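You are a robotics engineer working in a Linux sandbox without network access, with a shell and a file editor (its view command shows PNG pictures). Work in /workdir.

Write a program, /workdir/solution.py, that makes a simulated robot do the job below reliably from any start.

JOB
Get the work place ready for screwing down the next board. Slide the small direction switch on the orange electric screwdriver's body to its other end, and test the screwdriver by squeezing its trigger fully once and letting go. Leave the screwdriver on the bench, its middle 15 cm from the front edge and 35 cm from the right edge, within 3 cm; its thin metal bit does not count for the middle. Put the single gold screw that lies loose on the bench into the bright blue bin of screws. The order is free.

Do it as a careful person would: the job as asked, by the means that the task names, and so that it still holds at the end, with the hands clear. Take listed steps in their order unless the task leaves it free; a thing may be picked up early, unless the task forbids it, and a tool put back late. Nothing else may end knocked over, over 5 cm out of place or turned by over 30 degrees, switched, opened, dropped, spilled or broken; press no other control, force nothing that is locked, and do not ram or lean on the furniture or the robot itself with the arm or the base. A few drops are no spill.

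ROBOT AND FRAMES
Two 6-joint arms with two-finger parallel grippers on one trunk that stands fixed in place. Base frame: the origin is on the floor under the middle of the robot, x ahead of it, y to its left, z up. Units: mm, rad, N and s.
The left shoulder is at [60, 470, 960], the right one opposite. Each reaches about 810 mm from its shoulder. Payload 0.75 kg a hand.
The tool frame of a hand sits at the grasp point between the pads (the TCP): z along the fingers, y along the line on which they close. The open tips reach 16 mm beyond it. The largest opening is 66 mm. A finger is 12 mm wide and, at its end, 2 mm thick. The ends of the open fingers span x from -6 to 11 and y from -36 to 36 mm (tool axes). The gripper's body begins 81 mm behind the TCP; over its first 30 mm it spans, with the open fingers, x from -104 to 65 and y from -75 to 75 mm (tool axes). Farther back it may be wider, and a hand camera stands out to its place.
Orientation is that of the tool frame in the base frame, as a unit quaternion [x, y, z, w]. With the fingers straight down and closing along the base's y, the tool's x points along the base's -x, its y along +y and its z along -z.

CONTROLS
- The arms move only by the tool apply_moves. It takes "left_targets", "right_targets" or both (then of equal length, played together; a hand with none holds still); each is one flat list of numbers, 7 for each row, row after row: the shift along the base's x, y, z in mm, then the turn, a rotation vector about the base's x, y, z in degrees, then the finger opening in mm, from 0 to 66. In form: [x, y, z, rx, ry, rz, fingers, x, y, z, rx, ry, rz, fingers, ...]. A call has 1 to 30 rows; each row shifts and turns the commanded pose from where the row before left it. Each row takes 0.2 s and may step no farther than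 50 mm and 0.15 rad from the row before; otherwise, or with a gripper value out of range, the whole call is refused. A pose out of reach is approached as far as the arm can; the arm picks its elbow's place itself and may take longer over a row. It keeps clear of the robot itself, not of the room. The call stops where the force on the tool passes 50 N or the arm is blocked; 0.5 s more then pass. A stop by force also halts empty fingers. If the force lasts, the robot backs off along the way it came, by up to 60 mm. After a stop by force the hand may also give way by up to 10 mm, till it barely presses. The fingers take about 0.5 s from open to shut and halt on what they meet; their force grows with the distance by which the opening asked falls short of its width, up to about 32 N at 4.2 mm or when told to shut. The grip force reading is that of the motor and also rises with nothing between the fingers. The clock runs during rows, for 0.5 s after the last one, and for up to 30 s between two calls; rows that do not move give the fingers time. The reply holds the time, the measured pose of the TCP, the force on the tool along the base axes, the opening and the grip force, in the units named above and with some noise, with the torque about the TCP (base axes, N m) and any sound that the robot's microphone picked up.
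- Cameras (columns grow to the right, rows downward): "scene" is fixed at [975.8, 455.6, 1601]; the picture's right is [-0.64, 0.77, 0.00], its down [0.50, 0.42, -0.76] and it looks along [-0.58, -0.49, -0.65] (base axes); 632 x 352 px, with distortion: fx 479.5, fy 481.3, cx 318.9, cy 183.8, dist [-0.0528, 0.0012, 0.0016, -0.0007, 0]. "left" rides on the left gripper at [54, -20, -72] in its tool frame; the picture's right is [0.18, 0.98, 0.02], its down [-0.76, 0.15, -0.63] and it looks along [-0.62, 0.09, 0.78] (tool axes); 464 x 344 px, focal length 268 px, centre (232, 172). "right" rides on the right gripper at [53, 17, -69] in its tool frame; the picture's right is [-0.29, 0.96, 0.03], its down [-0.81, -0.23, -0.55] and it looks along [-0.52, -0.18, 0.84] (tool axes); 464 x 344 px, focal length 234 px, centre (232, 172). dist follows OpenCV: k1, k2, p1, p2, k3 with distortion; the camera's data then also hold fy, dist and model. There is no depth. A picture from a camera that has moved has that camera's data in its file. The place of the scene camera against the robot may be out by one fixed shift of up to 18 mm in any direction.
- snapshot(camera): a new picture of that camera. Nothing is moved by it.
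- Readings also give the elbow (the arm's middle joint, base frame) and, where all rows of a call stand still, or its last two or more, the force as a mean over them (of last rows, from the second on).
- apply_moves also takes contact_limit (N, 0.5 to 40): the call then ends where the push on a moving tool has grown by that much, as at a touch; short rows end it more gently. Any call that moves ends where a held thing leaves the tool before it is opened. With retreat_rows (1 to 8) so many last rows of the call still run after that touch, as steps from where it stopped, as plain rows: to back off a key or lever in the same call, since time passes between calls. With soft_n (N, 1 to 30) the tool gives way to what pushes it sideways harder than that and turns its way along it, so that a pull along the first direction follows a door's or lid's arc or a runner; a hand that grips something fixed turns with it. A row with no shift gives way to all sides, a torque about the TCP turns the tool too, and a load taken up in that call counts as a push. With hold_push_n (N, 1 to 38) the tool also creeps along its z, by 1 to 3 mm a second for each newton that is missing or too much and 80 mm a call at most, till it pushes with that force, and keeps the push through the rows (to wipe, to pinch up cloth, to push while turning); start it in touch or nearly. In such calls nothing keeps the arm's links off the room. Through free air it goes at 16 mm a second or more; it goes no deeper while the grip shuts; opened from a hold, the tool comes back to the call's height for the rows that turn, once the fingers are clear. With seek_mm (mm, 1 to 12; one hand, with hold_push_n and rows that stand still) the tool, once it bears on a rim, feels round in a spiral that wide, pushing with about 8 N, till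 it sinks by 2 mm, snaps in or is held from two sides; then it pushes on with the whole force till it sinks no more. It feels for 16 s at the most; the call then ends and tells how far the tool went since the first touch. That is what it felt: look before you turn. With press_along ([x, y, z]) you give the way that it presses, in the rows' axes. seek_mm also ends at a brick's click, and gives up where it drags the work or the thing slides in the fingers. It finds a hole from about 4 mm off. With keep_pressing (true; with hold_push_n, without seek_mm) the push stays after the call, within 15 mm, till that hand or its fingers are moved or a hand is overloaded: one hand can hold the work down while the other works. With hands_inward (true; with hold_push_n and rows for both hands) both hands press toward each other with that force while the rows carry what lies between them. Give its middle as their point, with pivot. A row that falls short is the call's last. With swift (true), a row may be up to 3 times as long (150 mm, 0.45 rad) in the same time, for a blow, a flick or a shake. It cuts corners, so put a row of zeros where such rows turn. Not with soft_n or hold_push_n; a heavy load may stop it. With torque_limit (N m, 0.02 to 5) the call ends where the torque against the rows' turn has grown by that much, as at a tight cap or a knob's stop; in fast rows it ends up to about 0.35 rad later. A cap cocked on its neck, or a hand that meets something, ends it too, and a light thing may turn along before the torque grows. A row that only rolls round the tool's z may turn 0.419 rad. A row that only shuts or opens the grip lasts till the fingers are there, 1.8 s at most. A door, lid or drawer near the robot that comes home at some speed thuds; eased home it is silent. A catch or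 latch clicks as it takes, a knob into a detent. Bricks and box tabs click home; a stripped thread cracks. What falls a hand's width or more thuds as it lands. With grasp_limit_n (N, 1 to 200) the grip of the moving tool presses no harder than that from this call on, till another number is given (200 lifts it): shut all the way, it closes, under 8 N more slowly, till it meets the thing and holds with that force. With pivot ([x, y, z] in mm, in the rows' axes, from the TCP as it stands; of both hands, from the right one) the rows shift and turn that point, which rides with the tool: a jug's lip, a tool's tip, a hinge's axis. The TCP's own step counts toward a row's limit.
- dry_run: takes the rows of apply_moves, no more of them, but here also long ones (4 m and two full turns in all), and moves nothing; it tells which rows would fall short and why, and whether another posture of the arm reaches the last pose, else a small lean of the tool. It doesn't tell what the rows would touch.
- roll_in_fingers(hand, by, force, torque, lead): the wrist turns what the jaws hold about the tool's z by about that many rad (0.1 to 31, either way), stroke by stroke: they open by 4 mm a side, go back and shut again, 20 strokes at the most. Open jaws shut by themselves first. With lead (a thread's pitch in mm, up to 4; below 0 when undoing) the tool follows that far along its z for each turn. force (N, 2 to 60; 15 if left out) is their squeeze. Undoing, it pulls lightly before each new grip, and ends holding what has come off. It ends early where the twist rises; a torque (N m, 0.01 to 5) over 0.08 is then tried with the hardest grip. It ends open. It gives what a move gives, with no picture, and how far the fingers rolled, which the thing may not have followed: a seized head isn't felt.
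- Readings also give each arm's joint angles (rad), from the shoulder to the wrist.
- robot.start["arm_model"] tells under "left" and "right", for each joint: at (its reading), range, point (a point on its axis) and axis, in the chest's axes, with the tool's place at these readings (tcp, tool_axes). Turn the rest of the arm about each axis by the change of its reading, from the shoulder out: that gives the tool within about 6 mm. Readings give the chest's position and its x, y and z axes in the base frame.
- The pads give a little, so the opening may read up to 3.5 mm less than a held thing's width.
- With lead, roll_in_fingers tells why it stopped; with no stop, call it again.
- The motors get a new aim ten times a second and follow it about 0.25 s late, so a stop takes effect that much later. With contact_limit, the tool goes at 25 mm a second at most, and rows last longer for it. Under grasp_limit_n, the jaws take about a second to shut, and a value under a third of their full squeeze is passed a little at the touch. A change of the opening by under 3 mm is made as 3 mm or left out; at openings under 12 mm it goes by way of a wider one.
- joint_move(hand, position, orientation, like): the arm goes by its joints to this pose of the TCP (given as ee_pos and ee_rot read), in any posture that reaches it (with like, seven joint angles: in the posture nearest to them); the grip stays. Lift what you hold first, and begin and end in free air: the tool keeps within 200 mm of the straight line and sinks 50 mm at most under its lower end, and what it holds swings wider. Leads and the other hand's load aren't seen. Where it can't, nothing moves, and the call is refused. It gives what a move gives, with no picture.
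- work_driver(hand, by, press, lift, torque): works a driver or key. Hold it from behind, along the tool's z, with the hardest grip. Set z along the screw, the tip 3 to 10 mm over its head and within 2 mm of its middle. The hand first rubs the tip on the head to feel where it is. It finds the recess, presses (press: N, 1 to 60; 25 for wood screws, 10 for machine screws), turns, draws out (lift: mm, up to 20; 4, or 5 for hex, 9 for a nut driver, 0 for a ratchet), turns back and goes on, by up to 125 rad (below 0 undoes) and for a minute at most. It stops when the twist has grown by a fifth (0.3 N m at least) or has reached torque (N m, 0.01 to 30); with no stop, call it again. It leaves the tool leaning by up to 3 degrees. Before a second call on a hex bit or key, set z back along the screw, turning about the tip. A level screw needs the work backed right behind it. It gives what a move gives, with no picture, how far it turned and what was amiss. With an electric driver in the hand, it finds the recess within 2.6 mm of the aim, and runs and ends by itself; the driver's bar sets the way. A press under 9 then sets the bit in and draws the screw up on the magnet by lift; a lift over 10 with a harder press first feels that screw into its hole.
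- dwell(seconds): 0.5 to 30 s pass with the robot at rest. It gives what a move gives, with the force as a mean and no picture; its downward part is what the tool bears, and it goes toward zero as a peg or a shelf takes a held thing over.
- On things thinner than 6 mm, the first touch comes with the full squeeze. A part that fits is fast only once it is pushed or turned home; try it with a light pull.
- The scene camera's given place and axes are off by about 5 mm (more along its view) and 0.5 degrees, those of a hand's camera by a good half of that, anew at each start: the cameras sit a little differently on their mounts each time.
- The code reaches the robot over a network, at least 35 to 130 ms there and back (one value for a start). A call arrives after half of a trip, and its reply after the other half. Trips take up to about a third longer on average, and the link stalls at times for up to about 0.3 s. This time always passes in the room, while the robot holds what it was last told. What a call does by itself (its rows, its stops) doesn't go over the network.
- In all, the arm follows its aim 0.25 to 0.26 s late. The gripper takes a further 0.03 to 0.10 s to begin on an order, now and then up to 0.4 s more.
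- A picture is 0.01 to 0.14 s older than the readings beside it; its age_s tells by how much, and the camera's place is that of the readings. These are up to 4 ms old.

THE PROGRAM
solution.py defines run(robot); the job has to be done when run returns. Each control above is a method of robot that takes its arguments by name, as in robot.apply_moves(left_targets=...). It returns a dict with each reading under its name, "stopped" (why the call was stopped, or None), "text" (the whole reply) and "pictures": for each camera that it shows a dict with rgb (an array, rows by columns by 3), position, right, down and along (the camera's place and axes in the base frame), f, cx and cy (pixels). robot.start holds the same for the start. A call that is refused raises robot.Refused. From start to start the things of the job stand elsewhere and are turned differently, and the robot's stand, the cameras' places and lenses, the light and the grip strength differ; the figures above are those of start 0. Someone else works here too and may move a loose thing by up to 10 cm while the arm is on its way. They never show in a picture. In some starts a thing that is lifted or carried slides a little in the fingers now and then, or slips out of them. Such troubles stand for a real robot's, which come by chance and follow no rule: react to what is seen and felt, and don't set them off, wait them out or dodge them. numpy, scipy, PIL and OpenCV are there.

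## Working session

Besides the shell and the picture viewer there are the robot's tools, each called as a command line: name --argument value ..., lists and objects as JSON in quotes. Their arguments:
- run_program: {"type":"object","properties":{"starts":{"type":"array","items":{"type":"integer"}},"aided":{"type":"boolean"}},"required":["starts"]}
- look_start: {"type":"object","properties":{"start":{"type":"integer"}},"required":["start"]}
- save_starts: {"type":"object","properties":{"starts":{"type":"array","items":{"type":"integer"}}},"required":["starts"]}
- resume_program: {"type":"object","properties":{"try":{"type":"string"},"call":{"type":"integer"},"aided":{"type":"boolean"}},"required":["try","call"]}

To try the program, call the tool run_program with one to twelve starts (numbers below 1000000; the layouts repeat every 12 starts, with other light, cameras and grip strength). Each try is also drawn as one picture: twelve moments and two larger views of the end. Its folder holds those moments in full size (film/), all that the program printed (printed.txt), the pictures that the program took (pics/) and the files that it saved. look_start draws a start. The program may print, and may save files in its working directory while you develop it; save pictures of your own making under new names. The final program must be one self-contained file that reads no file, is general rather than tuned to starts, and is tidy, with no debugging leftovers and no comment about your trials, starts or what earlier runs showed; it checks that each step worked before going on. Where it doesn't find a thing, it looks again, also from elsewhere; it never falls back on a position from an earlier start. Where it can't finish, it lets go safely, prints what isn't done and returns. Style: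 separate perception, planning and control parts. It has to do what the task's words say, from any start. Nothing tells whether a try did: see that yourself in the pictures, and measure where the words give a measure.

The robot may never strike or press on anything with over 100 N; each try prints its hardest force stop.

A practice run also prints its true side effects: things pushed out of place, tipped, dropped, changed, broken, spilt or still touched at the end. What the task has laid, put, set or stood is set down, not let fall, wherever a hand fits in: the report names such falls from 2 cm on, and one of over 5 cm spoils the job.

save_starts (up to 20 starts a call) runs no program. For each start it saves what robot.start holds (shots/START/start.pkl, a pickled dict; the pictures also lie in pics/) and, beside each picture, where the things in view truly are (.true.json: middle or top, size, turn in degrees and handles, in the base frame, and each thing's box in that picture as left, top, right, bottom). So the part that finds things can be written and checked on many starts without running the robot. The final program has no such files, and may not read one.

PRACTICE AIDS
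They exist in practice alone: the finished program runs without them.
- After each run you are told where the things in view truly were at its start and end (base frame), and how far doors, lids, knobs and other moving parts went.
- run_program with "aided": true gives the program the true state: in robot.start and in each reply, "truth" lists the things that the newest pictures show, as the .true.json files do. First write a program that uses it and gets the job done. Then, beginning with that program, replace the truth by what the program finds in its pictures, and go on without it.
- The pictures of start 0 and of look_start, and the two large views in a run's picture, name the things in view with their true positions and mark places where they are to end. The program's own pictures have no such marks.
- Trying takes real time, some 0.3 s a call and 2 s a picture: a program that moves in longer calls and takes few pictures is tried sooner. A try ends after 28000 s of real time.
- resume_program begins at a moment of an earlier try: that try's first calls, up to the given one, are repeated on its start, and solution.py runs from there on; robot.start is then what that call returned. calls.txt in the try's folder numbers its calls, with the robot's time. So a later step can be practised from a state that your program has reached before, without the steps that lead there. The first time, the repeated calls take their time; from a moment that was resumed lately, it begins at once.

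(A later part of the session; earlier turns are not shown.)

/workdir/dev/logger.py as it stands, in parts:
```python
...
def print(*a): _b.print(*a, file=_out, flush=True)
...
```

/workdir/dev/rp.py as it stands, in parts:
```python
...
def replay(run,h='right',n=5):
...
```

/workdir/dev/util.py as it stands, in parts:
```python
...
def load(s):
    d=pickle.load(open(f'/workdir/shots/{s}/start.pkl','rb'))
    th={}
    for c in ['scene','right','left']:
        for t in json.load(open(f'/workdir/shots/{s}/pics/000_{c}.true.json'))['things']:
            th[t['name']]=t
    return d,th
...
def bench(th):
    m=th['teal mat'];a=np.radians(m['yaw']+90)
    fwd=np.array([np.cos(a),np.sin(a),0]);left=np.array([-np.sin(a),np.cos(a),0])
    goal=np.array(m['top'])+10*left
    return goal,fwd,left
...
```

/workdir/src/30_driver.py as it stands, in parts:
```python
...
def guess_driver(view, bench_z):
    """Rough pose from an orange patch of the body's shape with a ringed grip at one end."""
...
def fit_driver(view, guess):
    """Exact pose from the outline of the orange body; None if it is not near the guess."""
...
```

```bash
cd /workdir && cat src/30_driver.py src/40_small.py
```

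```text
@dataclass
class Bench:
    """The bench's front right corner, and the angle of the way from its front to its back."""
    corner: np.ndarray
    angle: float

    def point(self, from_front, from_right):
        return (self.corner + from_front * heading(self.angle)
                + from_right * heading(self.angle + np.pi / 2))

    def distances(self, points):
        """(from the front edge, from the right edge)"""
        away = points - self.corner
        return away @ heading(self.angle), away @ heading(self.angle + np.pi / 2)


def trim_points(view, z):
    """Points at bench height on thin bright lines, like the trim on the bench's edges."""
    light = cv2.GaussianBlur(view.rgb.min(2).astype(np.float32), (0, 0), 0.7)
    ridge = cv2.morphologyEx(light, cv2.MORPH_TOPHAT, np.ones((7, 7), np.uint8))
    crest = (ridge > 22) & (ridge > 0.7 * ndimage.maximum_filter(ridge, 3)) & view.clear
    points = view.on_level(np.argwhere(crest)[:, ::-1], z)
    return points[np.linalg.norm(points - view.place, axis=1) < 800]


def longest_line(point_sets, origin, angles):
    """The line best covered by the views' points among those that lie behind `origin` along
    one of these normals: (angle of the normal, offset along it, mm covered in all views)."""
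    best = (0.0, 0.0, 0.0)
    offsets, stretches = np.arange(-900, -20, 2.0), np.arange(-800, 801, 8.0)
    for angle in angles:
        cover = np.zeros(len(offsets) - 1)
        for points in point_sets:
            away = points - origin
            hits = np.histogram2d(away @ heading(angle), away @ heading(angle + np.pi / 2),
                                  (offsets, stretches))[0] > 0
            cover += 4.0 * (hits.sum(1) + ndimage.maximum_filter1d(hits, 3, axis=0).sum(1))
        cover -= ndimage.percentile_filter(cover, 75, 31)
        if cover.max() > best[2]:
            best = (angle, offsets[cover.argmax()] + 1, cover.max())
    return best


def find_bench(views, inside):
    """Finds the front and right edges from a point on the bench top; None if not seen."""
    point_sets = [trim_points(view, inside[2]) for view in views]
    angle, front, cover = longest_line(point_sets, inside, np.radians(np.arange(-25, 25.1, 0.25)))
    if cover < 300:
        return None
    depths = [(points - inside) @ heading(angle) - front for points in point_sets]
    behind = [points[(depth > 10) & (depth < 330)] for points, depth in zip(point_sets, depths)]
    _, right, cover = longest_line(behind, inside, angle + np.radians(np.arange(89, 91.1, 0.25)))
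    bench = Bench(inside + front * heading(angle) + right * heading(angle + np.pi / 2), angle)
    on_front = np.concatenate([p[np.abs(d) < 4] for p, d in zip(point_sets, depths)])
    along = bench.distances(on_front)[1]
    within, beyond = ((along > 0) & (along < 80)).sum(), ((along < -10) & (along > -90)).sum()
    return bench if cover > 120 and within > 10 + 2 * beyond else None


@dataclass
class Driver:
    """The screwdriver lying on the bench. Stations run from its middle toward its bit."""
    middle: np.ndarray
    angle: float
    knob: float = None      # station of the direction switch's knob, if seen
    roll: float = 0.0       # of the knob from straight up, toward the trigger's side

    RADIUS = 22.3
    ORANGE_REAR, ORANGE_FRONT = -95.0, 20.0
    KNOB_MID_TRAVEL, KNOB_TRAVEL, KNOB_LENGTH = -0.5, 9.0, 7.0
    TRIGGER_END = 62.0

    @property
    def along(self):
        return heading(self.angle)

    @property
    def across(self):
        return heading(self.angle - np.pi / 2)

    def point(self, station, radius=0.0, roll=0.0):
        station, radius, roll = (np.asarray(v, float)[..., None] for v in (station, radius, roll))
        return (self.middle + station * self.along
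                + radius * (np.cos(roll) * UP + np.sin(roll) * self.across))


def redness(view):
    return cv2.GaussianBlur(view.rgb.astype(np.float32) @ np.float32([1, -0.8, -0.2]), (0, 0), 0.7)


def solid_patches(mask):
    """Masks of the sizeable patches in a mask, their holes filled, the largest first."""
    labels, _ = ndimage.label(ndimage.binary_opening(ndimage.binary_fill_holes(mask), iterations=2))
    sizes = np.bincount(labels.ravel())[1:]
    return [labels == i + 1 for i in np.argsort(-sizes)[:12] if sizes[i] > 120]


def orange_blobs(view):
    """The orange patches in a view, with the glare that lies on them."""
    orange = (redness(view) > 42) & view.clear
    glare = (view.rgb[..., 0] > 205) & (redness(view) > -5) & view.clear
    between = cv2.morphologyEx(np.uint8(orange), cv2.MORPH_CLOSE, np.ones((61, 61), np.uint8)) > 0
    return solid_patches(orange | glare & ndimage.binary_dilation(between, iterations=3))


def ring_contrast(view, driver):
    """How clearly the grip's thin orange rings show where this pose has them."""
    grip = driver.point(np.arange(36.0, 94)[None], 17, np.linspace(-0.4, 0.4, 5)[:, None])
    profile = view.sample(redness(view), grip).mean(0)[view.sees(grip).all(0)]
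    if len(profile) < 25:
        return 0.0
    return float(np.percentile(ndimage.white_tophat(profile, 11), 85))


def guess_driver(view, bench_z):
    """Rough pose from an orange patch of the body's shape with a ringed grip at one end."""
    best, best_score = None, 6.0
    for blob in orange_blobs(view):
        points = view.on_level(np.argwhere(blob)[:, ::-1], bench_z + Driver.RADIUS)
        (x, y), sides, degrees = cv2.minAreaRect(points[:, :2].astype(np.float32))
        solid = blob.sum() > 0.8 * cv2.contourArea(cv2.convexHull(np.argwhere(blob).astype(np.int32)))
        if not (solid and 80 < max(sides) < 240 and 32 < min(sides) < 90):
            continue
        axis = np.radians(degrees + (90 if sides[0] < sides[1] else 0))
        for angle in (wrap(axis), wrap(axis + np.pi)):
            centred, stations = Driver(np.array([x, y, points[0, 2]]), angle), np.arange(130.0)
            on_body = view.sample(blob, centred.point(stations[None], Driver.RADIUS))[0] > 0.5
            driver = Driver(centred.point((stations * on_body).max() - Driver.ORANGE_FRONT), angle)
            score = ring_contrast(view, driver)
            if score > best_score:
                best, best_score = driver, score
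    return best


def fit_driver(view, guess):
    """Exact pose from the outline of the orange body; None if it is not near the guess."""
    core = guess.point(np.arange(-70.0, 15, 3)[None], Driver.RADIUS, np.linspace(-1, 1, 9)[:, None])
    blob = max(orange_blobs(view), key=lambda b: view.sample(b, core).sum(), default=None)
    if blob is None:
        return None
    free = ndimage.binary_erosion(view.clear, iterations=3)
    rim = ndimage.binary_dilation(blob) & ~ndimage.binary_erosion(blob) & free
    rays = view.rays(np.argwhere(rim)[:, ::-1])

    def posed(values):
        return Driver(guess.middle + [values[0], values[1], 0], guess.angle + values[2] / 50)

    def passes(values):
        """For each ray: its offset from the axis, its station there and where it meets the skin."""
        driver = posed(values)
        eye, slope = view.place - driver.middle, rays @ driver.along
        offset = unit(np.cross(rays, driver.along)) @ eye
        nearest = (slope * (eye @ driver.along) - rays @ eye) / (1 - slope ** 2)
        inside = np.sqrt(np.maximum(Driver.RADIUS ** 2 - offset ** 2, 0) / (1 - slope ** 2))
        station = eye @ driver.along + nearest * slope
        return offset, station, station - inside * slope

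    values = np.array([0.0, 0.0, 0.0, Driver.RADIUS])
    for gate in (14, 8, 4, 3):
        offset, station, skin = passes(values)
        flank = (np.abs(np.abs(offset) - values[3]) < gate) & (station > -75) & (station < 14 - gate)
        front = (np.abs(offset) < 14) & (np.abs(skin - Driver.ORANGE_FRONT) < 2 * gate)
        if min((flank & (offset > 0)).sum(), (flank & (offset < 0)).sum(), 2 * front.sum()) < 24:
            return None

        def misses(trial):
            offset, _, skin = passes(trial)
            return np.r_[np.abs(offset[flank]) - trial[3], skin[front] - Driver.ORANGE_FRONT,
                         trial[3] - Driver.RADIUS]

        values = least_squares(misses, values, loss="soft_l1").x
    driver = posed(values)
    collar = driver.point(Driver.ORANGE_FRONT + np.arange(4.0, 10)[None], Driver.RADIUS,
                          np.linspace(-0.5, 0.5, 9)[:, None])
    grey = view.sees(collar) & (view.sample(blob, collar) < 0.5)
    if abs(values[3] - Driver.RADIUS) > 3 or (flank | front).mean() < 0.35 or grey.mean() < 0.8:
        return None
    return with_knob(view, driver)


def with_knob(view, driver):
    """Adds where the switch's dark knob sits on the body, if the view shows it."""
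    pitch, radius = 0.25, Driver.RADIUS + 2.5
    stations, rolls = np.arange(-14, 16, pitch), np.arange(-26, 26, pitch) / radius
    skin = driver.point(stations[None], radius, rolls[:, None])
    red = view.sample(view.rgb[..., 0], skin)
    seen = view.sees(skin)
    if seen.mean() < 0.3:
        return driver
    pattern = np.ones((64, 46), np.float32)
    pattern[12:52, 6:34] = 0
    score = cv2.matchTemplate(red, pattern, cv2.TM_CCOEFF_NORMED)
    score[cv2.matchTemplate(np.float32(~seen), np.ones_like(pattern), cv2.TM_CCORR) > 0.5] = 0
    _, best, _, (column, row) = cv2.minMaxLoc(score)
    if best < 0.65:
        return driver
    return replace(driver, knob=stations[column + 20] - pitch / 2, roll=rolls[row + 32])


@dataclass
class Bin:
    """An open box that stands on the bench; `angle` is that of its long side."""
    foot: np.ndarray
    angle: float
    scale: float = 1.0

    HEIGHT, RIM, BASE = 46.0, (59.0, 30.0), (52.0, 24.0)

    def corners(self, half_sides, height):
        signs = np.array([[1, 1], [-1, 1], [-1, -1], [1, -1]])
        sides = np.array([heading(self.angle), heading(self.angle + np.pi / 2)])
        return self.foot + self.scale * ((signs * half_sides) @ sides + height * UP)

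    def edge_points(self):
        """Points round its rim and its base."""
        rings = self.corners(self.RIM, self.HEIGHT), self.corners(self.BASE, 2.0)
        return np.concatenate([np.linspace(ring[i - 1], ring[i], 30) for ring in rings for i in range(4)])

    def covers(self, point, margin=0.0):
        away = point - self.foot
        local = np.abs([away @ heading(self.angle), away @ heading(self.angle + np.pi / 2)])
        return bool((local < self.scale * np.array(self.RIM) + margin).all())


def find_bin(view, bench_z):
    """The bright blue bin with gold screws in it, fitted to its outline; None if not seen."""
    red, green, blue = cv2.split(cv2.GaussianBlur(view.rgb.astype(np.float32), (0, 0), 0.7))
    blueness = (blue - 0.6 * red - 0.4 * green) / (blue + 40)
    labels, _ = ndimage.label(ndimage.binary_closing((blueness > 0.27) & view.clear, iterations=2))
    sizes = np.bincount(labels.ravel())[1:]
    free = ndimage.binary_erosion(view.clear, iterations=4)
    for blob in (labels == i + 1 for i in np.argsort(-sizes)[:4] if sizes[i] > 300):
        hull = cv2.convexHull(np.argwhere(blob)[:, ::-1].astype(np.int32))
        whole = cv2.fillConvexPoly(np.zeros(blob.shape, np.uint8), hull, 1) > 0
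        outline = whole & ~ndimage.binary_erosion(whole)
        rim = np.argwhere(outline & free & ndimage.binary_dilation(blob, iterations=2))[:, ::-1]
        gold = (whole & (red + green > 2 * blue + 30)).sum()
        if np.percentile(blueness[blob], 70) > 0.45 and gold > 20 and len(rim) > 0.6 * outline.sum():
            box = fit_bin(view, rim[::3].astype(float), bench_z)
            if box is not None:
                return box
    return None


def fit_bin(view, outline, bench_z):
    def posed(values):
        return Bin(at_height(values, bench_z), values[2] / 50, 1 + values[3] / 50)

    def misses(values):
        box = posed(values)
        corners = np.r_[box.corners(Bin.RIM, Bin.HEIGHT), box.corners(Bin.BASE, 0.0)]
        pixels = view.project(corners)
        hull = pixels[cv2.convexHull(pixels.astype(np.float32), returnPoints=False)[:, 0]]
        normals = unit((np.roll(hull, -1, axis=0) - hull)[:, ::-1] * [1, -1])
        outside = ((outline[:, None] - hull) * normals).sum(2).max(1)
        return np.r_[outside * mm_per_pixel, values[3]]

    centre = view.on_level(outline.mean(0), bench_z + Bin.HEIGHT / 2)
    mm_per_pixel = np.linalg.norm(centre - view.place) / view.focal[0]
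    fits = [least_squares(misses, [centre[0], centre[1], 50 * angle, 0.0], loss="soft_l1", max_nfev=40)
            for angle in np.radians([0, 45, 90, 135])]
    best = min(fits, key=lambda fit: fit.cost)
    good = np.percentile(np.abs(best.fun), 80) < 1.5 + mm_per_pixel and abs(best.x[3]) < 10
    return posed(best.x) if good else None


@dataclass
class Screw:
    centre: np.ndarray
    angle: float
    score: float


def find_screws(view, bench, bench_z):
    """Small, thin, brass-coloured things that lie by themselves on the bench, the best first."""
    pitch = 0.7
    grid = level_grid(view.on_level(view.centre * [1, 0.55], bench_z + 2),
                      min(0.9 * (view.place[2] - bench_z), 280), pitch)
    from_front, from_right = bench.distances(grid)
    valid = view.sees(grid) & (unit(view.place - grid)[..., 2] > 0.6) & (from_front > 6) & (from_right > 6)
    image = view.sample(view.rgb, grid)
    ground = cv2.medianBlur(np.uint8(image), 25).astype(np.float32)
    change = cv2.GaussianBlur(np.log((image + 15) / (ground + 15)), (0, 0), 1.0)
    brass = (change[..., 0] + change[..., 1]) / 2 - change[..., 2]
    salience = np.maximum(-change[..., 2], 0) + 1.5 * np.maximum(brass, 0)
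    clutter = np.abs(change).max(2) > 0.22
    labels, _ = ndimage.label(ndimage.binary_closing((salience > 0.2) & valid, iterations=2))
    found = []
    for label, box in enumerate(ndimage.find_objects(labels), 1):
        near = tuple(slice(max(side.start - 14, 0), side.stop + 14) for side in box)
        blob = labels[near] == label
        if not 15 < blob.sum() * pitch ** 2 < 220:
            continue
        core = blob & (salience[near] > 0.4 * np.percentile(salience[near][blob], 90))
        points = grid[near][core]
        axes = np.linalg.eigh(np.cov(points[:, :2].T, aweights=salience[near][core]))[1]
        local = points[:, :2] @ axes
        width, length = np.ptp(local, axis=0) + pitch
        gap = ndimage.distance_transform_edt(~blob) * pitch
        around = (gap > 3) & (gap < 9) & valid[near]
        alone = valid[near][gap < 2].all() and around.any() and clutter[near][around].mean() < 0.15
        colour = np.percentile(brass[near][core], 80)
        if 10 < length < 28 and width < min(11, 0.7 * length) and alone and colour > 0.07:
            centre = at_height(axes @ (local.max(0) + local.min(0)) / 2, bench_z)
            likeness = np.exp(-((length - 18) / 7) ** 2)
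            found.append(Screw(centre, bearing(axes[:, 1]), likeness * colour * salience[near][core].mean()))
    return sorted(found, key=lambda screw: -screw.score)
```

```bash
cd /workdir && cat src/50_planning.py src/60_control.py dev/exp1.py dev/logger.py dev/rp.py dev/show.py dev/o.sh dev/util.py
```

```text
# ======================================================================== planning

def hand_axes(yaw, nod=0.0, rock=0.0):
    """Tool axes with the fingers down and the camera looking toward `yaw`. `nod` makes the
    camera look more steeply down; `rock` lifts the finger on the tool's +y side."""
    return Rotation.from_euler("ZXY", [yaw, rock, nod]).as_matrix() @ FINGERS_DOWN


def reaches(chain, tip, tool):
    to_wrist = tip - chain.hand_length * tool[:, 2] - chain.shoulder
    twist = wrap(bearing(tool[:, 1]) - np.pi / 2 - bearing(to_wrist))
    return (np.linalg.norm(to_wrist) < 0.96 * chain.span and np.hypot(*to_wrist[:2]) > 150
            and abs(twist) < 2.7)


def leaned_into_reach(chain, tip, tool):
    """The tool axes with the least outward lean that lets the arm reach; None if none does."""
    hinge = heading(bearing(tip - chain.shoulder) - np.pi / 2)
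    leaned = (turn(hinge * lean) @ tool for lean in np.radians(np.arange(0, 41, 2)))
    return next((axes for axes in leaned if reaches(chain, tip, axes)), None)


def pulled_into_reach(chain, tip, tool):
    """A point near `tip`, at its height, that the arm reaches with these tool axes."""
    easy = at_height(chain.shoulder + 330 * heading(bearing(tip - chain.shoulder)), tip[2])
    nearer = (tip + share * (easy - tip) for share in np.linspace(0, 1, 41))
    return next((point for point in nearer if reaches(chain, point, tool)), easy)


def viewpoint(chain, target, height, yaw=0.0, nod=0.0):
    """(tip, tool) from which `target` shows in the clear part of the hand camera's picture."""
    tool = hand_axes(yaw, nod)
    sight = tool @ [-0.27, 0.0, 1.0]
    camera = target - sight * (height + 86) / -sight[2]
    return pulled_into_reach(chain, camera + tool @ [-47.0, 0.0, 86.0], tool), tool


def straight_path(chain, start, end, stride):
    """Poses (tip, tool) on a straight line; the wrist turns the way that its range allows."""
    def twist_and_lean(tip, tool):
        facing = bearing(tip - chain.shoulder)
        yaw = facing + wrap(bearing(tool[:, 1]) - np.pi / 2 - facing)
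        return np.r_[tip, yaw, turn_vector(tool @ hand_axes(yaw).T)]

    first, last = twist_and_lean(*start), twist_and_lean(*end)
    way = last - first
    count = max(np.linalg.norm(way[:3]) / stride, (abs(way[3]) + np.linalg.norm(way[4:])) / 0.12, 1)
    between = np.linspace(first, last, int(np.ceil(count)) + 1)
    return [(p[:3], turn(p[4:]) @ hand_axes(p[3])) for p in between]


# ======================================================================== control

class Arm:
    """Moves one hand by its true pose. The joints stick, so every move is a step from where
    the hand is found to be, and exact places are come at from above."""

    def __init__(self, robot, side, bench_guess):
        self.robot, self.side = robot, side
        self.chain = Chain(robot.start, side)
        self.posture = Posture(robot.start, side, self.chain)
        self.opening = WIDE_OPEN
        first = View(robot.start["pictures"][side], self.posture)
        self.calibration = Calibration(first, bench_guess)
        self.calibration.learn_mount(first)

    @property
    def pose(self):
        """True (tip, tool axes)."""
        tcp, tool = self.posture.corrected(self.calibration.offsets)
        return tcp + tool @ TIP, tool

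    @property
    def tip(self):
        return self.pose[0]

    @property
    def bench_z(self):
        return self.calibration.bench_z

    def look(self, learn=False):
        view = View(self.robot.snapshot(camera=self.side)["pictures"][self.side], self.posture)
        if learn:
            self.calibration.learn_mount(view)
        return self.calibration.adopt(view)

    def _send(self, steps, **options):
        rows = [float(v) for step in steps for v in step] + [0.0] * 6 + [float(self.opening)]
        reply = self.robot.apply_moves(**{self.side + "_targets": rows}, **options)
        self.posture = Posture(reply, self.side, self.chain)
        return reply

    def _follow(self, angle_path):
        """Shifts the command as the tool shifts along these joint readings; True if unhindered."""
        poses = [self.chain.forward(angles) for angles in angle_path]
        steps = [np.r_[b[0] - a[0], np.degrees(turn_vector(b[1] @ a[1].T)), self.opening]
                 for a, b in zip(poses, poses[1:])]
        return all(self._send(steps[i:i + 29])["stopped"] is None for i in range(0, len(steps), 29))

    def move(self, tip, tool=None, stride=30.0):
        """One straight move, `stride` mm a row; True if unhindered."""
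        now, offsets = self.pose, self.calibration.offsets
        angles, angle_path = self.posture.angles + offsets, []
        for point, axes in straight_path(self.chain, now, (tip, now[1] if tool is None else tool), stride):
            angles = self.chain.inverse(point - axes @ TIP, axes, angles)
            angle_path.append(angles - offsets)
        return self._follow(angle_path)

    def rise_to(self, z):
        """Straight up. The shoulder's slack is taken up first, or the tip would drag inward."""
        start, tool = self.pose
        if start[2] < z - 5:
            self._follow([self.posture.angles, self.posture.angles - [0, 0.03, 0, 0, 0, 0]])
        for _ in range(4):
            if self.tip[2] < z - 5:
                self.move(pulled_into_reach(self.chain, at_height(start, z), tool), tool, 15)

    def travel(self, tip, tool, clearance=110.0):
        """To a pose, by a way that keeps the tip this high over the bench."""
        cruise = self.bench_z + clearance
        self.rise_to(cruise)
        if not self.move(at_height(tip, max(tip[2], cruise)), tool):
            raise StepFailed(f"the {self.side} arm was stopped on its way")
        if tip[2] < cruise:
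            self.lower_to(tip, tool)

    def lower_to(self, tip, tool):
        """Down in shrinking steps that also steer; stops early if the hand meets something."""
        free_push = None
        for _ in range(12):
            z = self.tip[2]
            if z - tip[2] < 1:
                return True
            drop = min(z - tip[2], max(0.55 * (z - tip[2]), 5))
            self.move(at_height(tip, z - drop), tool, 12)
            if self.tip[2] < z - 0.6 * drop:
                free_push = self.posture.force[2]
            elif self.posture.force[2] > (20 if free_push is None else free_push + 7):
                return False
        return False

    def touch_down(self, tip, tool, push):
        """Down onto a surface expected at `tip`, till the hand bears on it with `push` N."""
        if not self.lower_to(tip + 5 * UP, tool):
            return False
        free_push, moving_z = self.posture.force[2], self.tip[2]
        for _ in range(30):
            z = self.tip[2]
            steer = z > tip[2] + 2.5 and z <= moving_z
            self.move(at_height(tip if steer else self.tip, z - 1.5), tool if steer else None)
            if self.tip[2] < z - 1:
                free_push, moving_z = (free_push + self.posture.force[2]) / 2, self.tip[2]
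            elif self.posture.force[2] > free_push + push:
                return True
            if self.tip[2] < tip[2] - 10:
                break
        return False

    def set_fingers(self, opening, squeeze=200.0, rate=WIDE_OPEN):
        """Opens or shuts by `rate` mm a row, pressing with at most `squeeze` N."""
        count = int(np.clip(np.ceil(abs(opening - self.opening) / rate), 1, 24))
        widths = list(np.linspace(self.opening, opening, count + 1)[1:]) + [opening] * 4
        self.opening = opening
        return self._send([[0] * 6 + [width] for width in widths], grasp_limit_n=squeeze)


def T():
    t=LOG.truth;d=t.get('electric screwdriver',{})
    return 'truth',d.get('centre'),d.get('yaw'),d.get('tilt'),'sw',t.get('direction switch',{}).get('now'),'tr',t.get('screwdriver trigger',{}).get('now')
def run(robot):
    L=Arm(robot,'left',780);A=Arm(robot,'right',780)
    L.travel(L.chain.shoulder+[280,-40,60],hand_axes(0))
    g=guess_driver(View(robot.start['pictures']['right']),780) or guess_driver(View(robot.start['pictures']['scene']),780)
    c=at_height(g.middle,780);V=[]
    for off,h,yaw,nod in (((0,0),260,0,15),((-110,-230),260,0,15),((-60,-250),220,-70,0),((0,0),150,-70,0),((0,0),110,0,0)):
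        A.travel(*viewpoint(A.chain,c+np.r_[off,0],h,np.radians(yaw),np.radians(nod)));V.append(A.look(True))
    print(A.calibration.fit(V,c+[0,-80,0]),np.degrees(A.calibration.errors[:9]),A.bench_z)
    b=find_bench(V,at_height(c,A.bench_z));d=fit_driver(V[-1],guess_driver(V[-1],A.bench_z));print(b,d,T())
    def see(d,t):
        v=A.look();e=fit_driver(v,d) or fit_driver(v,guess_driver(v,A.bench_z) or d);print(t,len(LOG.log)-1,'tip',A.tip-d.middle,'op',A.posture.opening,A.posture.force,e and (e.middle,np.r_[np.degrees(e.angle),e.knob or -99,np.degrees(e.roll)]),*T());return e or d
    goal=b.point(150,350)
    tool=hand_axes(d.angle+np.pi)
    A.travel(d.point(-3,45),tool);d=see(d,'hover')
    A.lower_to(d.point(-3,-10),tool);see(d,'down')
    A.set_fingers(0);see(d,'grip')
    p=A.tip;A.rise_to(p[2]+20);see(d,'lift')
    q=at_height(goal+p-d.middle,p[2]);A.move(q+20*UP,tool,15);d=replace(d,middle=at_height(goal,d.middle[2]));see(d,'carried')
    if A.posture.opening>30: A.lower_to(q,tool);see(d,'set')
    A.set_fingers(66,rate=10);d=see(d,'open')
    A.travel(*viewpoint(A.chain,d.point(0),80,d.angle-np.pi/2));d=see(d,'look')
    tool=hand_axes(d.angle-np.pi/2,0,np.radians(2.0));op=36
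    A.set_fingers(op)
    p=d.point(d.knob+3.5+4-op/2,22.3+.6)
    A.lower_to(p+25*UP,tool);d=see(d,'hover');p=d.point(d.knob+3.5+4-op/2,22.3+.6)
    print(A.touch_down(p,tool,5));see(d,'touch')
    for o in (32,28,24,20,16):
        r=A.set_fingers(o,15);see(d,'close %s'%r['right_grasp_force'])
    A.set_fingers(A.posture.opening+3)
    A.travel(*viewpoint(A.chain,d.point(0),80,d.angle-np.pi/2));A.set_fingers(66);d=see(d,'look')
    tool=hand_axes(d.angle+np.pi)
    A.travel(d.point(62,45),tool);d=see(d,'hover')
    A.lower_to(d.point(62,-10),tool);see(d,'down')
    A.set_fingers(0);see(d,'grip')
    A.set_fingers(66);see(d,'open')
    A.travel(*viewpoint(A.chain,d.point(0),120,d.angle-np.pi/2));d=see(d,'look');print(b.distances(d.middle))


# ---- development logger
import pickle as _pk, traceback as _tb, builtins as _b
np.set_printoptions(precision=1, suppress=True, linewidth=200)
_out = open('o.txt', 'w')
def print(*a): _b.print(*a, file=_out, flush=True)
class _Log:
    def __init__(s, robot): s.r = robot; s.start = robot.start; s.Refused = robot.Refused; s.log = [('start', {}, robot.start)]; s.truth = {}
    def __getattr__(s, n):
        def f(**k):
            r = getattr(s.r, n)(**k); s.log.append((n, k, r))
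            s.truth = {t['name']: t for t in r.get('truth', [])}
            if r['stopped']: print('STOP', len(s.log) - 1, r['stopped'])
            for l in r['text'].split('\n'):
                if n == 'apply_moves' and not l.startswith(('left', 'right', 'clock', 'chest', 'stopped')): print('TEXT', len(s.log) - 1, l)
            return r
        return f
_run = run
def run(robot):
    global LOG
    LOG = _Log(robot)
    try: _run(LOG)
    except Exception: print(_tb.format_exc()); _b.print('EXCEPTION')
    finally: _pk.dump(LOG.log, open('log.pkl', 'wb'))
import pickle,time,glob,sys,os
exec(''.join(open(f).read() for f in sorted(glob.glob('/workdir/src/*.py'))))
np.set_printoptions(precision=1,suppress=True,linewidth=200,floatmode='fixed',sign=' ')
def replay(run,h='right',n=5):
    d=glob.glob(f'/workdir/runs/{run}*')[0] if not os.path.isdir(f'/workdir/runs/{run}') else f'/workdir/runs/{run}'
    L=pickle.load(open(d+'/log.pkl','rb'));ch=Chain(L[0][2],h);post=Posture(L[0][2],h,ch);V={};TH={}
    v0=View(L[0][2]['pictures'][h],post);cal=Calibration(v0,780)
    for i,(nm,k,r) in enumerate(L):
        if h+'_ee_pos' in r: post=Posture(r,h,ch)
        if nm=='snapshot' and k['camera']==h: V[i]=View(r['pictures'][h],post);TH[i]={t['name']:t for t in r.get('truth',[])}
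    S=list(V.values())[:n];cf=d+f'/cal_{h}.pkl'
    if os.path.exists(cf): cal.__dict__.update(pickle.load(open(cf,'rb')))
    else:
        for v in [v0]+S: cal.learn_mount(v)
        cal.fit(S,np.mean([v.on_level([232,80],780) for v in S],0));pickle.dump(cal.__dict__,open(cf,'wb'))
    for v in V.values(): cal.adopt(v)
    return L,cal,V,TH
import sys,pickle,numpy as np,cv2,glob
run=glob.glob(f'/workdir/runs/{sys.argv[1]}*')[0];L=pickle.load(open(run+'/log.pkl','rb'))
ix=[int(a) for a in sys.argv[2:]] or [i for i,l in enumerate(L) if l[0]=='snapshot']
ims=[]
for i in ix:
    im=list(L[i][2]['pictures'].values())[0]['rgb'];im=cv2.resize(im,(464,344)).copy();cv2.putText(im,str(i),(5,335),0,.7,(255,255,0),2);ims.append(im)
n=4 if len(ims)!=6 and len(ims)>3 else min(3,len(ims))
while len(ims)%n: ims.append(ims[0]*0)
im=np.vstack([np.hstack(ims[i:i+n]) for i in range(0,len(ims),n)])
if len(ims)>4: im=cv2.resize(im,None,fx=.7,fy=.7,interpolation=cv2.INTER_AREA)
cv2.imwrite('/workdir/pics/a.png',im[...,::-1])
#!/bin/bash
cd /workdir; n=$(ls runs | tail -1 | cut -d_ -f1); for d in runs/${1:-$n}*; do echo "== $d"; sed 's/array//g; s/np.float64//g; s/[()]//g; s/  */ /g; s/\.0\([],]\)/\1/g; s/\([0-9]\.[0-9][0-9]\)[0-9]*/\1/g' $d/o.txt; done
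import pickle,json,numpy as np,cv2
def load(s):
    d=pickle.load(open(f'/workdir/shots/{s}/start.pkl','rb'))
    th={}
    for c in ['scene','right','left']:
        for t in json.load(open(f'/workdir/shots/{s}/pics/000_{c}.true.json'))['things']:
            th[t['name']]=t
    return d,th
def project(p,P):
    P=np.asarray(P,float)-np.asarray(p['position'])
    x=P@np.asarray(p['right']);y=P@np.asarray(p['down']);z=P@np.asarray(p['along'])
    x=x/z;y=y/z
    if 'dist' in p:
        k1,k2,p1,p2,k3=p['dist'];r=x*x+y*y;g=1+k1*r+k2*r*r+k3*r**3
        x,y=x*g+2*p1*x*y+p2*(r+2*x*x),y*g+p1*(r+2*y*y)+2*p2*x*y
    return np.stack([p['cx']+p['f']*x,p['cy']+p.get('fy',p['f'])*y],-1)
def bench(th):
    m=th['teal mat'];a=np.radians(m['yaw']+90)
    fwd=np.array([np.cos(a),np.sin(a),0]);left=np.array([-np.sin(a),np.cos(a),0])
    goal=np.array(m['top'])+10*left
    return goal,fwd,left
def rect(p,o,u,v,ur,vr,s=1):
    U,V=np.meshgrid(np.arange(ur[0],ur[1],s),np.arange(vr[0],vr[1],s))
    q=project(p,o+U[...,None]*u+V[...,None]*v).astype(np.float32)
    return cv2.remap(p['rgb'],q[...,0],q[...,1],cv2.INTER_CUBIC)
```

View /workdir/start0/pics/000_scene.png

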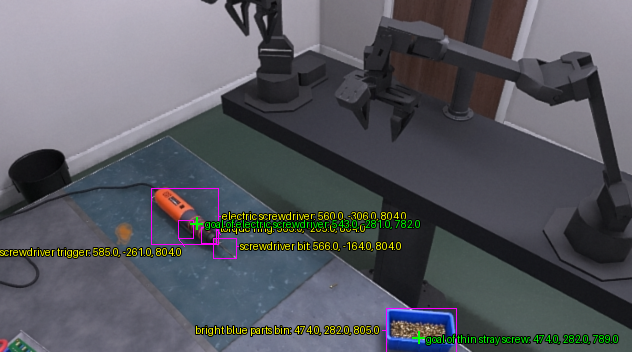

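```bash
cd /workdir && cat dev/t3.py dev/t2.py dev/t4.py; ls runs; python3 - <<'E'
import json
for t in json.load(open('/workdir/shots/0/pics/000_scene.true.json'))['things']: print(t)
E
```

```text
exec(open('/workdir/dev/rp.py').read())
L,cal,V,TH=replay(sys.argv[1]);out=[]
for i in map(int,sys.argv[2:]):
    v=V[i];o=cv2.applyColorMap(np.clip(redness(v)*2+40,0,255).astype(np.uint8),cv2.COLORMAP_JET)[...,::-1].copy();o[~v.clear]//=2
    im=v.rgb.copy()
    for b in orange_blobs(v): im[b&~ndimage.binary_erosion(b)]=(0,255,0)
    out.append(np.vstack([im[:250,40:400],o[:250,40:400]]))
cv2.imwrite('/workdir/pics/a.png',np.hstack(out)[...,::-1])
import pickle,time,glob,sys
sys.path.insert(0,'/workdir/dev')
from util import load
exec(''.join(open(f).read() for f in sorted(glob.glob('/workdir/src/[1-3]*.py'))))
for s in range(40):
    d,th=load(s);t=th['electric screwdriver'];o=str(s)
    for c in ('scene','right'):
        v=View(d['pictures'][c]);g=guess_driver(v,780)
        o+=' '+(str(np.r_[(g.middle-t['centre'])[:2],np.degrees(wrap(g.angle-np.radians(t['yaw']+180))),ring_contrast(v,g)].astype(int).tolist()).replace(' ','') if g else '-')
    print(o,end=' | ')
exec(open('/workdir/dev/rp.py').read())
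sys.path.insert(0,'/workdir/dev')
from util import load
out=[]
for s in range(40):
    d,th=load(s);m=th['teal mat'];a=np.radians(m['yaw']+90);b=Bench(np.array(m['top'])-150*heading(a)-340*heading(a+np.pi/2),a);z=m['top'][2]
    h='left';v=View(d['pictures'][h],Posture(d,h,Chain(d,h)));cal=Calibration(v,z);cal.learn_mount(v);cal.adopt(v)
    sc=b.point(64,711);t=time.time();S=find_screws(v,b,z);t=time.time()-t;o=''
    for w in (View(d['pictures']['scene']),v):
        B=find_bin(w,z);tb=th['bright blue parts bin']
        o+=str(np.r_[(B.foot-tb['centre'])[:2],np.degrees(wrap(B.angle-np.radians(tb['yaw']),np.pi)),B.scale*100].astype(int).tolist()).replace(' ','') if B else ' - '
    print(s,len(cal.mount_shifts),' '.join('%d:%.3f'%(level_distance(x.centre,sc),x.score) for x in S[:3]),o,end=' | ' if s%2==0 else '\n')
    q=np.round(v.project(S[0].centre if S and level_distance(S[0].centre,sc)<60 else sc)).astype(int)
    im=np.pad(v.rgb,((300,300),(300,300),(0,0)))[q[1]+284:q[1]+316,q[0]+284:q[0]+316]
    out.append(cv2.resize(im,(128,128),interpolation=cv2.INTER_CUBIC) if im.size else np.zeros((128,128,3),np.uint8))
cv2.imwrite('/workdir/pics/a.png',np.vstack([np.hstack(out[i:i+10]) for i in range(0,40,10)])[...,::-1])
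002_start1
003_start2
004_start0
004_start2
004_start7
006_start2
007_start2
008_start4
008_start7
{'name': 'screwdriver trigger', 'centre': [585.0, -261.0, 804.0], 'handles': [[588.0, -244.0, 804.0]], 'moves': 'turns', 'axis': [0.0, 0.0, 1.0], 'pivot': [582.0, -287.0, 804.0], 'now': -0.0, 'shut_open': [0.0, 6.0], 'box': [178, 220, 193, 238]}
{'name': 'electric screwdriver', 'centre': [560.0, -306.0, 804.0], 'size': [240.0, 50.0, 44.0], 'yaw': -93.0, 'tilt': 0, 'foot_top_z': [782.0, 826.0], 'box': [151, 188, 218, 244]}
{'name': 'teal mat', 'top': [542.0, -291.0, 782.0], 'size': [580.0, 260.0], 'yaw': -93.0}
{'name': 'bright blue parts bin', 'centre': [474.0, 282.0, 805.0], 'size': [118.0, 60.0, 46.0], 'yaw': -55.0, 'tilt': 0, 'foot_top_z': [782.0, 828.0], 'box': [386, 308, 456, 355]}
{'name': 'screwdriver bit', 'centre': [566.0, -164.0, 804.0], 'moves': 'turns', 'axis': [0.06, 1.0, 0.0], 'pivot': [565.0, -170.0, 804.0], 'now': -0.0, 'shut_open': [0.0, 360.0], 'box': [213, 238, 236, 258]}
{'name': 'torque ring', 'centre': [563.0, -205.0, 804.0], 'handles': [[563.0, -205.0, 804.0]], 'moves': 'turns', 'axis': [-0.06, -1.0, 0.0], 'pivot': [563.0, -205.0, 804.0], 'now': -0.0, 'shut_open': [-60.0, 60.0], 'box': [201, 227, 216, 243]}
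```

```bash
cd /workdir && cat > dev/t5.py <<'E'
exec(open('/workdir/dev/rp.py').read())
L,cal,V,TH=replay(sys.argv[1])
d=None
for i,v in V.items():
    t=TH[i].get('electric screwdriver')
    g=guess_driver(v,cal.bench_z)
    e=(fit_driver(v,d) if d else None) or (fit_driver(v,g) if g else None)
    d=e or d or g
    print(i,'h%d'%(v.place[2]-cal.bench_z),'op%d'%v.posture.opening,'G' if g else '-',e and (e.middle[:2],np.r_[np.degrees(e.angle),-99 if e.knob is None else e.knob,np.degrees(e.roll)]),t and (t['centre'][:2],t['yaw']+180),TH[i].get('direction switch',{}).get('now'))
E
for r in 008_start4 007_start2; do python3 dev/t5.py $r | sed 's/array//g; s/[()]//g; s/  */ /g'; done
```

```text
3 h351 op66 G [ 512.1, -245.0], [92.0, 5.4, -0.6] [515.0, -250.0], 91.0 0.0
5 h349 op66 - None [515.0, -250.0], 91.0 None
7 h315 op66 - None [515.0, -250.0], 91.0 None
9 h246 op66 G [ 512.1, -244.7], [91.9, 5.1, -0.6] [515.0, -250.0], 91.0 0.0
11 h211 op66 G [ 512.2, -244.6], [91.9, 4.9, -0.6] [515.0, -250.0], 91.0 0.0
17 h152 op66 - [ 511.6, -244.9], [ 92.0, 5.4, 0.6] [515.0, -250.0], 91.0 0.0
22 h96 op66 - [ 511.3, -244.7], [ 91.8, 6.9, 1.2] [515.0, -250.0], 91.0 0.0
24 h96 op43 - [ 510.4, -245.1], [ 91.9, 3.6, 0.6] [514.0, -251.0], 91.0 0.0
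28 h116 op43 - None [516.0, -251.0], 91.0 -0.0
30 h121 op43 - None [502.0, -219.0], 91.0 0.0
36 h97 op43 - None [496.0, -218.0], 91.0 0.0
38 h96 op65 - None [497.0, -218.0], 91.0 0.0
46 h184 op65 G [ 493.9, -212.4], [92.0, 5.1, -0.6] [497.0, -218.0], 91.0 0.0
52 h154 op35 G None [497.0, -218.0], 91.0 0.0
62 h130 op36 G None [497.0, -218.0], 91.0 0.0
64 h130 op32 - None [498.0, -218.0], 91.0 0.0
66 h130 op29 - None [498.0, -218.0], 91.0 2.4
68 h130 op25 - None [499.0, -217.0], 91.0 5.9
70 h130 op22 - [ 493.3, -211.8], [ 91.9, -99.0, 0.0] [499.0, -217.0], 91.0 9.0
72 h130 op17 - None [499.0, -217.0], 91.0 9.0
84 h187 op66 G [ 494.5, -211.9], [91.8, -3.9, -0.6] [498.0, -217.0], 91.0 9.0
94 h151 op66 G [ 493.8, -210.4], [91.8, -2.6, 0.6] [498.0, -217.0], 91.0 9.0
99 h95 op66 G [ 493.3, -209.0], [91.8, -0.1, 1.2] [498.0, -217.0], 91.0 9.0
101 h95 op39 - [ 487.9, -210.0], [94.0, -0.4, 2.9] [492.0, -218.0], 93.0 9.0
103 h95 op65 G [ 487.0, -210.3], [95.9, -0.1, 3.5] [492.0, -218.0], 95.0 9.0
108 h232 op65 G [ 488.8, -212.1], [96.0, -4.1, -1.2] [492.0, -218.0], 95.0 9.0
3 h342 op66 G [ 498.6, -308.2], [ 86.8, 4.9, 0.0] [502.0, -316.0], 86.0 0.0
5 h335 op66 - None [502.0, -316.0], 86.0 0.0
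7 h301 op66 - None [502.0, -316.0], 86.0 None
9 h241 op66 - [ 498.3, -308.3], [ 86.7, 5.1, 0.0] [502.0, -316.0], 86.0 0.0
11 h199 op66 G [ 498.8, -308.8], [86.7, 4.9, -1.2] [502.0, -316.0], 86.0 0.0
17 h153 op66 - [ 497.7, -308.0], [ 86.8, 5.4, 1.7] [502.0, -316.0], 86.0 0.0
22 h96 op66 - [ 497.3, -307.6], [ 86.7, 3.9, 2.3] [502.0, -316.0], 86.0 0.0
24 h96 op43 - None [502.0, -316.0], 86.0 0.0
28 h115 op43 - None [502.0, -315.0], 86.0 0.0
30 h146 op0 - None [498.0, -234.0], 85.0 0.0
33 h134 op0 - None [498.0, -234.0], 85.0 -0.0
35 h128 op66 - None [480.0, -232.0], 85.0 -0.0
46 h188 op66 G [ 493.5, -226.7], [85.4, 4.6, -1.7] [498.0, -234.0], 85.0 0.0
```

```bash
cd /workdir && python3 dev/t3.py 008_start4 17 46 52 62
```

```text
(no output)
```

View /workdir/pics/a.png

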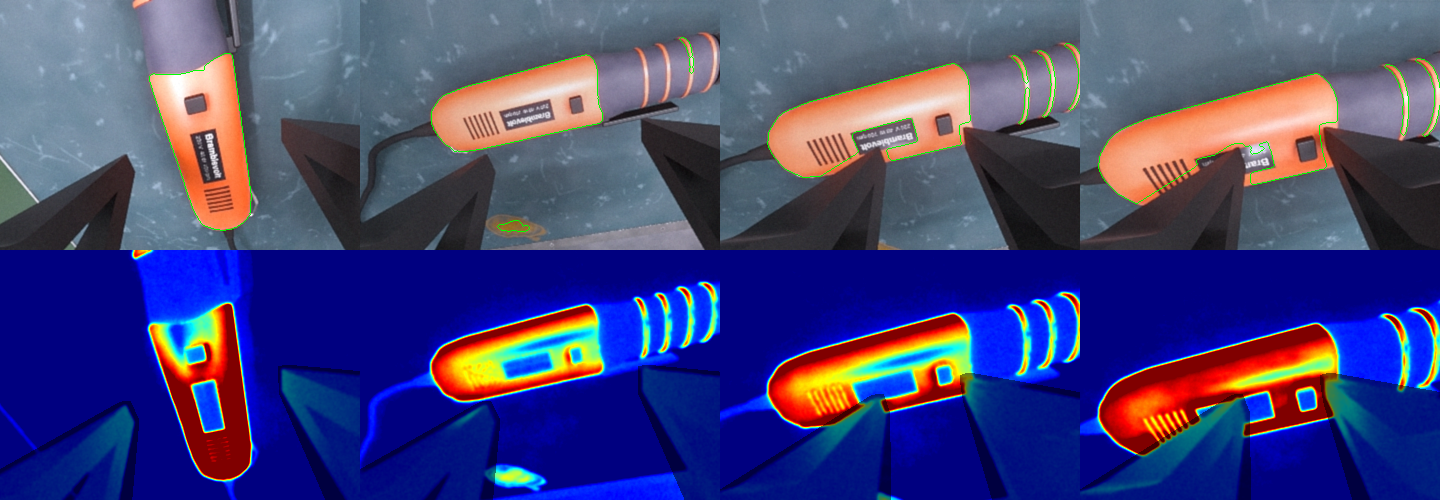

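```bash
cd /workdir && python3 - <<'E'
import pickle,sys
sys.path.insert(0,'dev')
L=pickle.load(open('runs/008_start4/log.pkl','rb'))
r=L[69][2];print([k for k in r]);print(r['text'][-400:]);print(r.get('heard'))
from util import *
for s in range(24):
    d,th=load(s);g,f,l=bench(th);sc=g-86*f+361*l;b=th['bright blue parts bin']
    print(s,'goal',g[:2].round(),int(np.hypot(*(g[:2]-[60,-470]))),'drv',int(np.hypot(*(np.array(th['electric screwdriver']['centre'][:2])-[60,-470]))),th['electric screwdriver']['yaw'],'screw',sc[:2].round(),int(np.hypot(*(sc[:2]-[60,470]))),'bin',b['centre'][:2],b['yaw'],int(np.hypot(*(np.array(b['centre'][:2])-[60,470]))))
E
```

```text
['stopped', 'text', 'clock', 'left_ee_pos', 'left_ee_rot', 'left_force', 'left_mean force', 'left_wrist_torque', 'left_opening', 'left_grasp_force', 'left_joint angles', 'left_elbow', 'right_ee_pos', 'right_ee_rot', 'right_force', 'right_mean force', 'right_wrist_torque', 'right_opening', 'right_grasp_force', 'right_joint angles', 'right_elbow', "right joints allow a turn about the tool's z of", 'chest position', 'chest axes', 'heard', 'truth', 'pictures']
rce: [2.34, -1.83, 14.96]
right_wrist_torque: [-0.51, 0.48, -0.03]
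right_opening: 22.6
right_grasp_force: 8.8
right_joint angles: [0.501, 0.644, 0.0, 1.379, -0.003, 1.107, 0.476]
right_elbow: [259.9, -361.2, 1164.1]
right joints allow a turn about the tool's z of: [2.443, -3.491]
chest position: [-0.4, -0.0, 959.9]
chest axes: [[1.0, 0.0, 0.0003], [0.0, 1.0, 0.0], [-0.0003, 0.0, 1.0]]
heard: click
click
0 goal [ 543. -281.] 518 drv 526 -93.0 screw [476.  84.] 567 bin [474.0, 282.0] -55.0 454
1 goal [ 359. -308.] 339 drv 318 -94.0 screw [298.  58.] 475 bin [440.0, 155.0] 127.0 493
2 goal [ 488. -238.] 486 drv 468 -94.0 screw [427. 128.] 501 bin [538.0, 333.0] -75.0 497
3 goal [ 546. -235.] 540 drv 550 -86.0 screw [435. 119.] 513 bin [590.0, 284.0] 74.0 561
4 goal [ 497. -220.] 503 drv 505 -89.0 screw [405. 139.] 477 bin [429.0, 285.0] -59.0 412
5 goal [ 420. -256.] 418 drv 439 -85.0 screw [303.  96.] 445 bin [297.0, 316.0] 40.0 282
6 goal [ 405. -186.] 446 drv 503 -89.0 screw [313. 173.] 389 bin [386.0, 379.0] -91.0 338
7 goal [ 386. -226.] 407 drv 497 -87.0 screw [282. 130.] 405 bin [309.0, 215.0] -142.0 356
8 goal [ 400. -252.] 403 drv 499 -88.0 screw [301. 106.] 436 bin [299.0, 211.0] -104.0 352
9 goal [ 393. -297.] 375 drv 390 -91.0 screw [313.  65.] 477 bin [456.0, 68.0] -33.0 564
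10 goal [ 480. -303.] 452 drv 495 -85.0 screw [363.  49.] 518 bin [406.0, 242.0] -72.0 414
11 goal [ 438. -195.] 467 drv 435 -86.0 screw [327. 159.] 410 bin [383.0, 318.0] -92.0 356
12 goal [ 543. -281.] 518 drv 526 -93.0 screw [482.  85.] 571 bin [474.0, 282.0] -55.0 454
13 goal [ 359. -308.] 339 drv 318 -94.0 screw [298.  58.] 475 bin [440.0, 155.0] 127.0 493
14 goal [ 488. -238.] 486 drv 468 -94.0 screw [427. 128.] 501 bin [538.0, 332.0] -75.0 497
15 goal [ 546. -235.] 540 drv 550 -86.0 screw [435. 119.] 513 bin [590.0, 284.0] 74.0 561
16 goal [ 497. -220.] 503 drv 505 -89.0 screw [405. 139.] 477 bin [429.0, 285.0] -59.0 412
17 goal [ 420. -256.] 418 drv 439 -85.0 screw [303.  96.] 445 bin [297.0, 316.0] 40.0 282
18 goal [ 405. -186.] 446 drv 503 -89.0 screw [313. 173.] 389 bin [386.0, 379.0] -91.0 338
19 goal [ 386. -226.] 407 drv 497 -87.0 screw [282. 130.] 405 bin [309.0, 215.0] -142.0 356
20 goal [ 400. -252.] 403 drv 499 -88.0 screw [301. 106.] 436 bin [299.0, 211.0] -104.0 352
21 goal [ 393. -297.] 375 drv 390 -91.0 screw [313.  65.] 477 bin [456.0, 68.0] -33.0 564
22 goal [ 480. -303.] 452 drv 495 -85.0 screw [363.  49.] 518 bin [406.0, 242.0] -72.0 414
23 goal [ 438. -195.] 467 drv 435 -86.0 screw [327. 159.] 410 bin [383.0, 318.0] -92.0 356
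```

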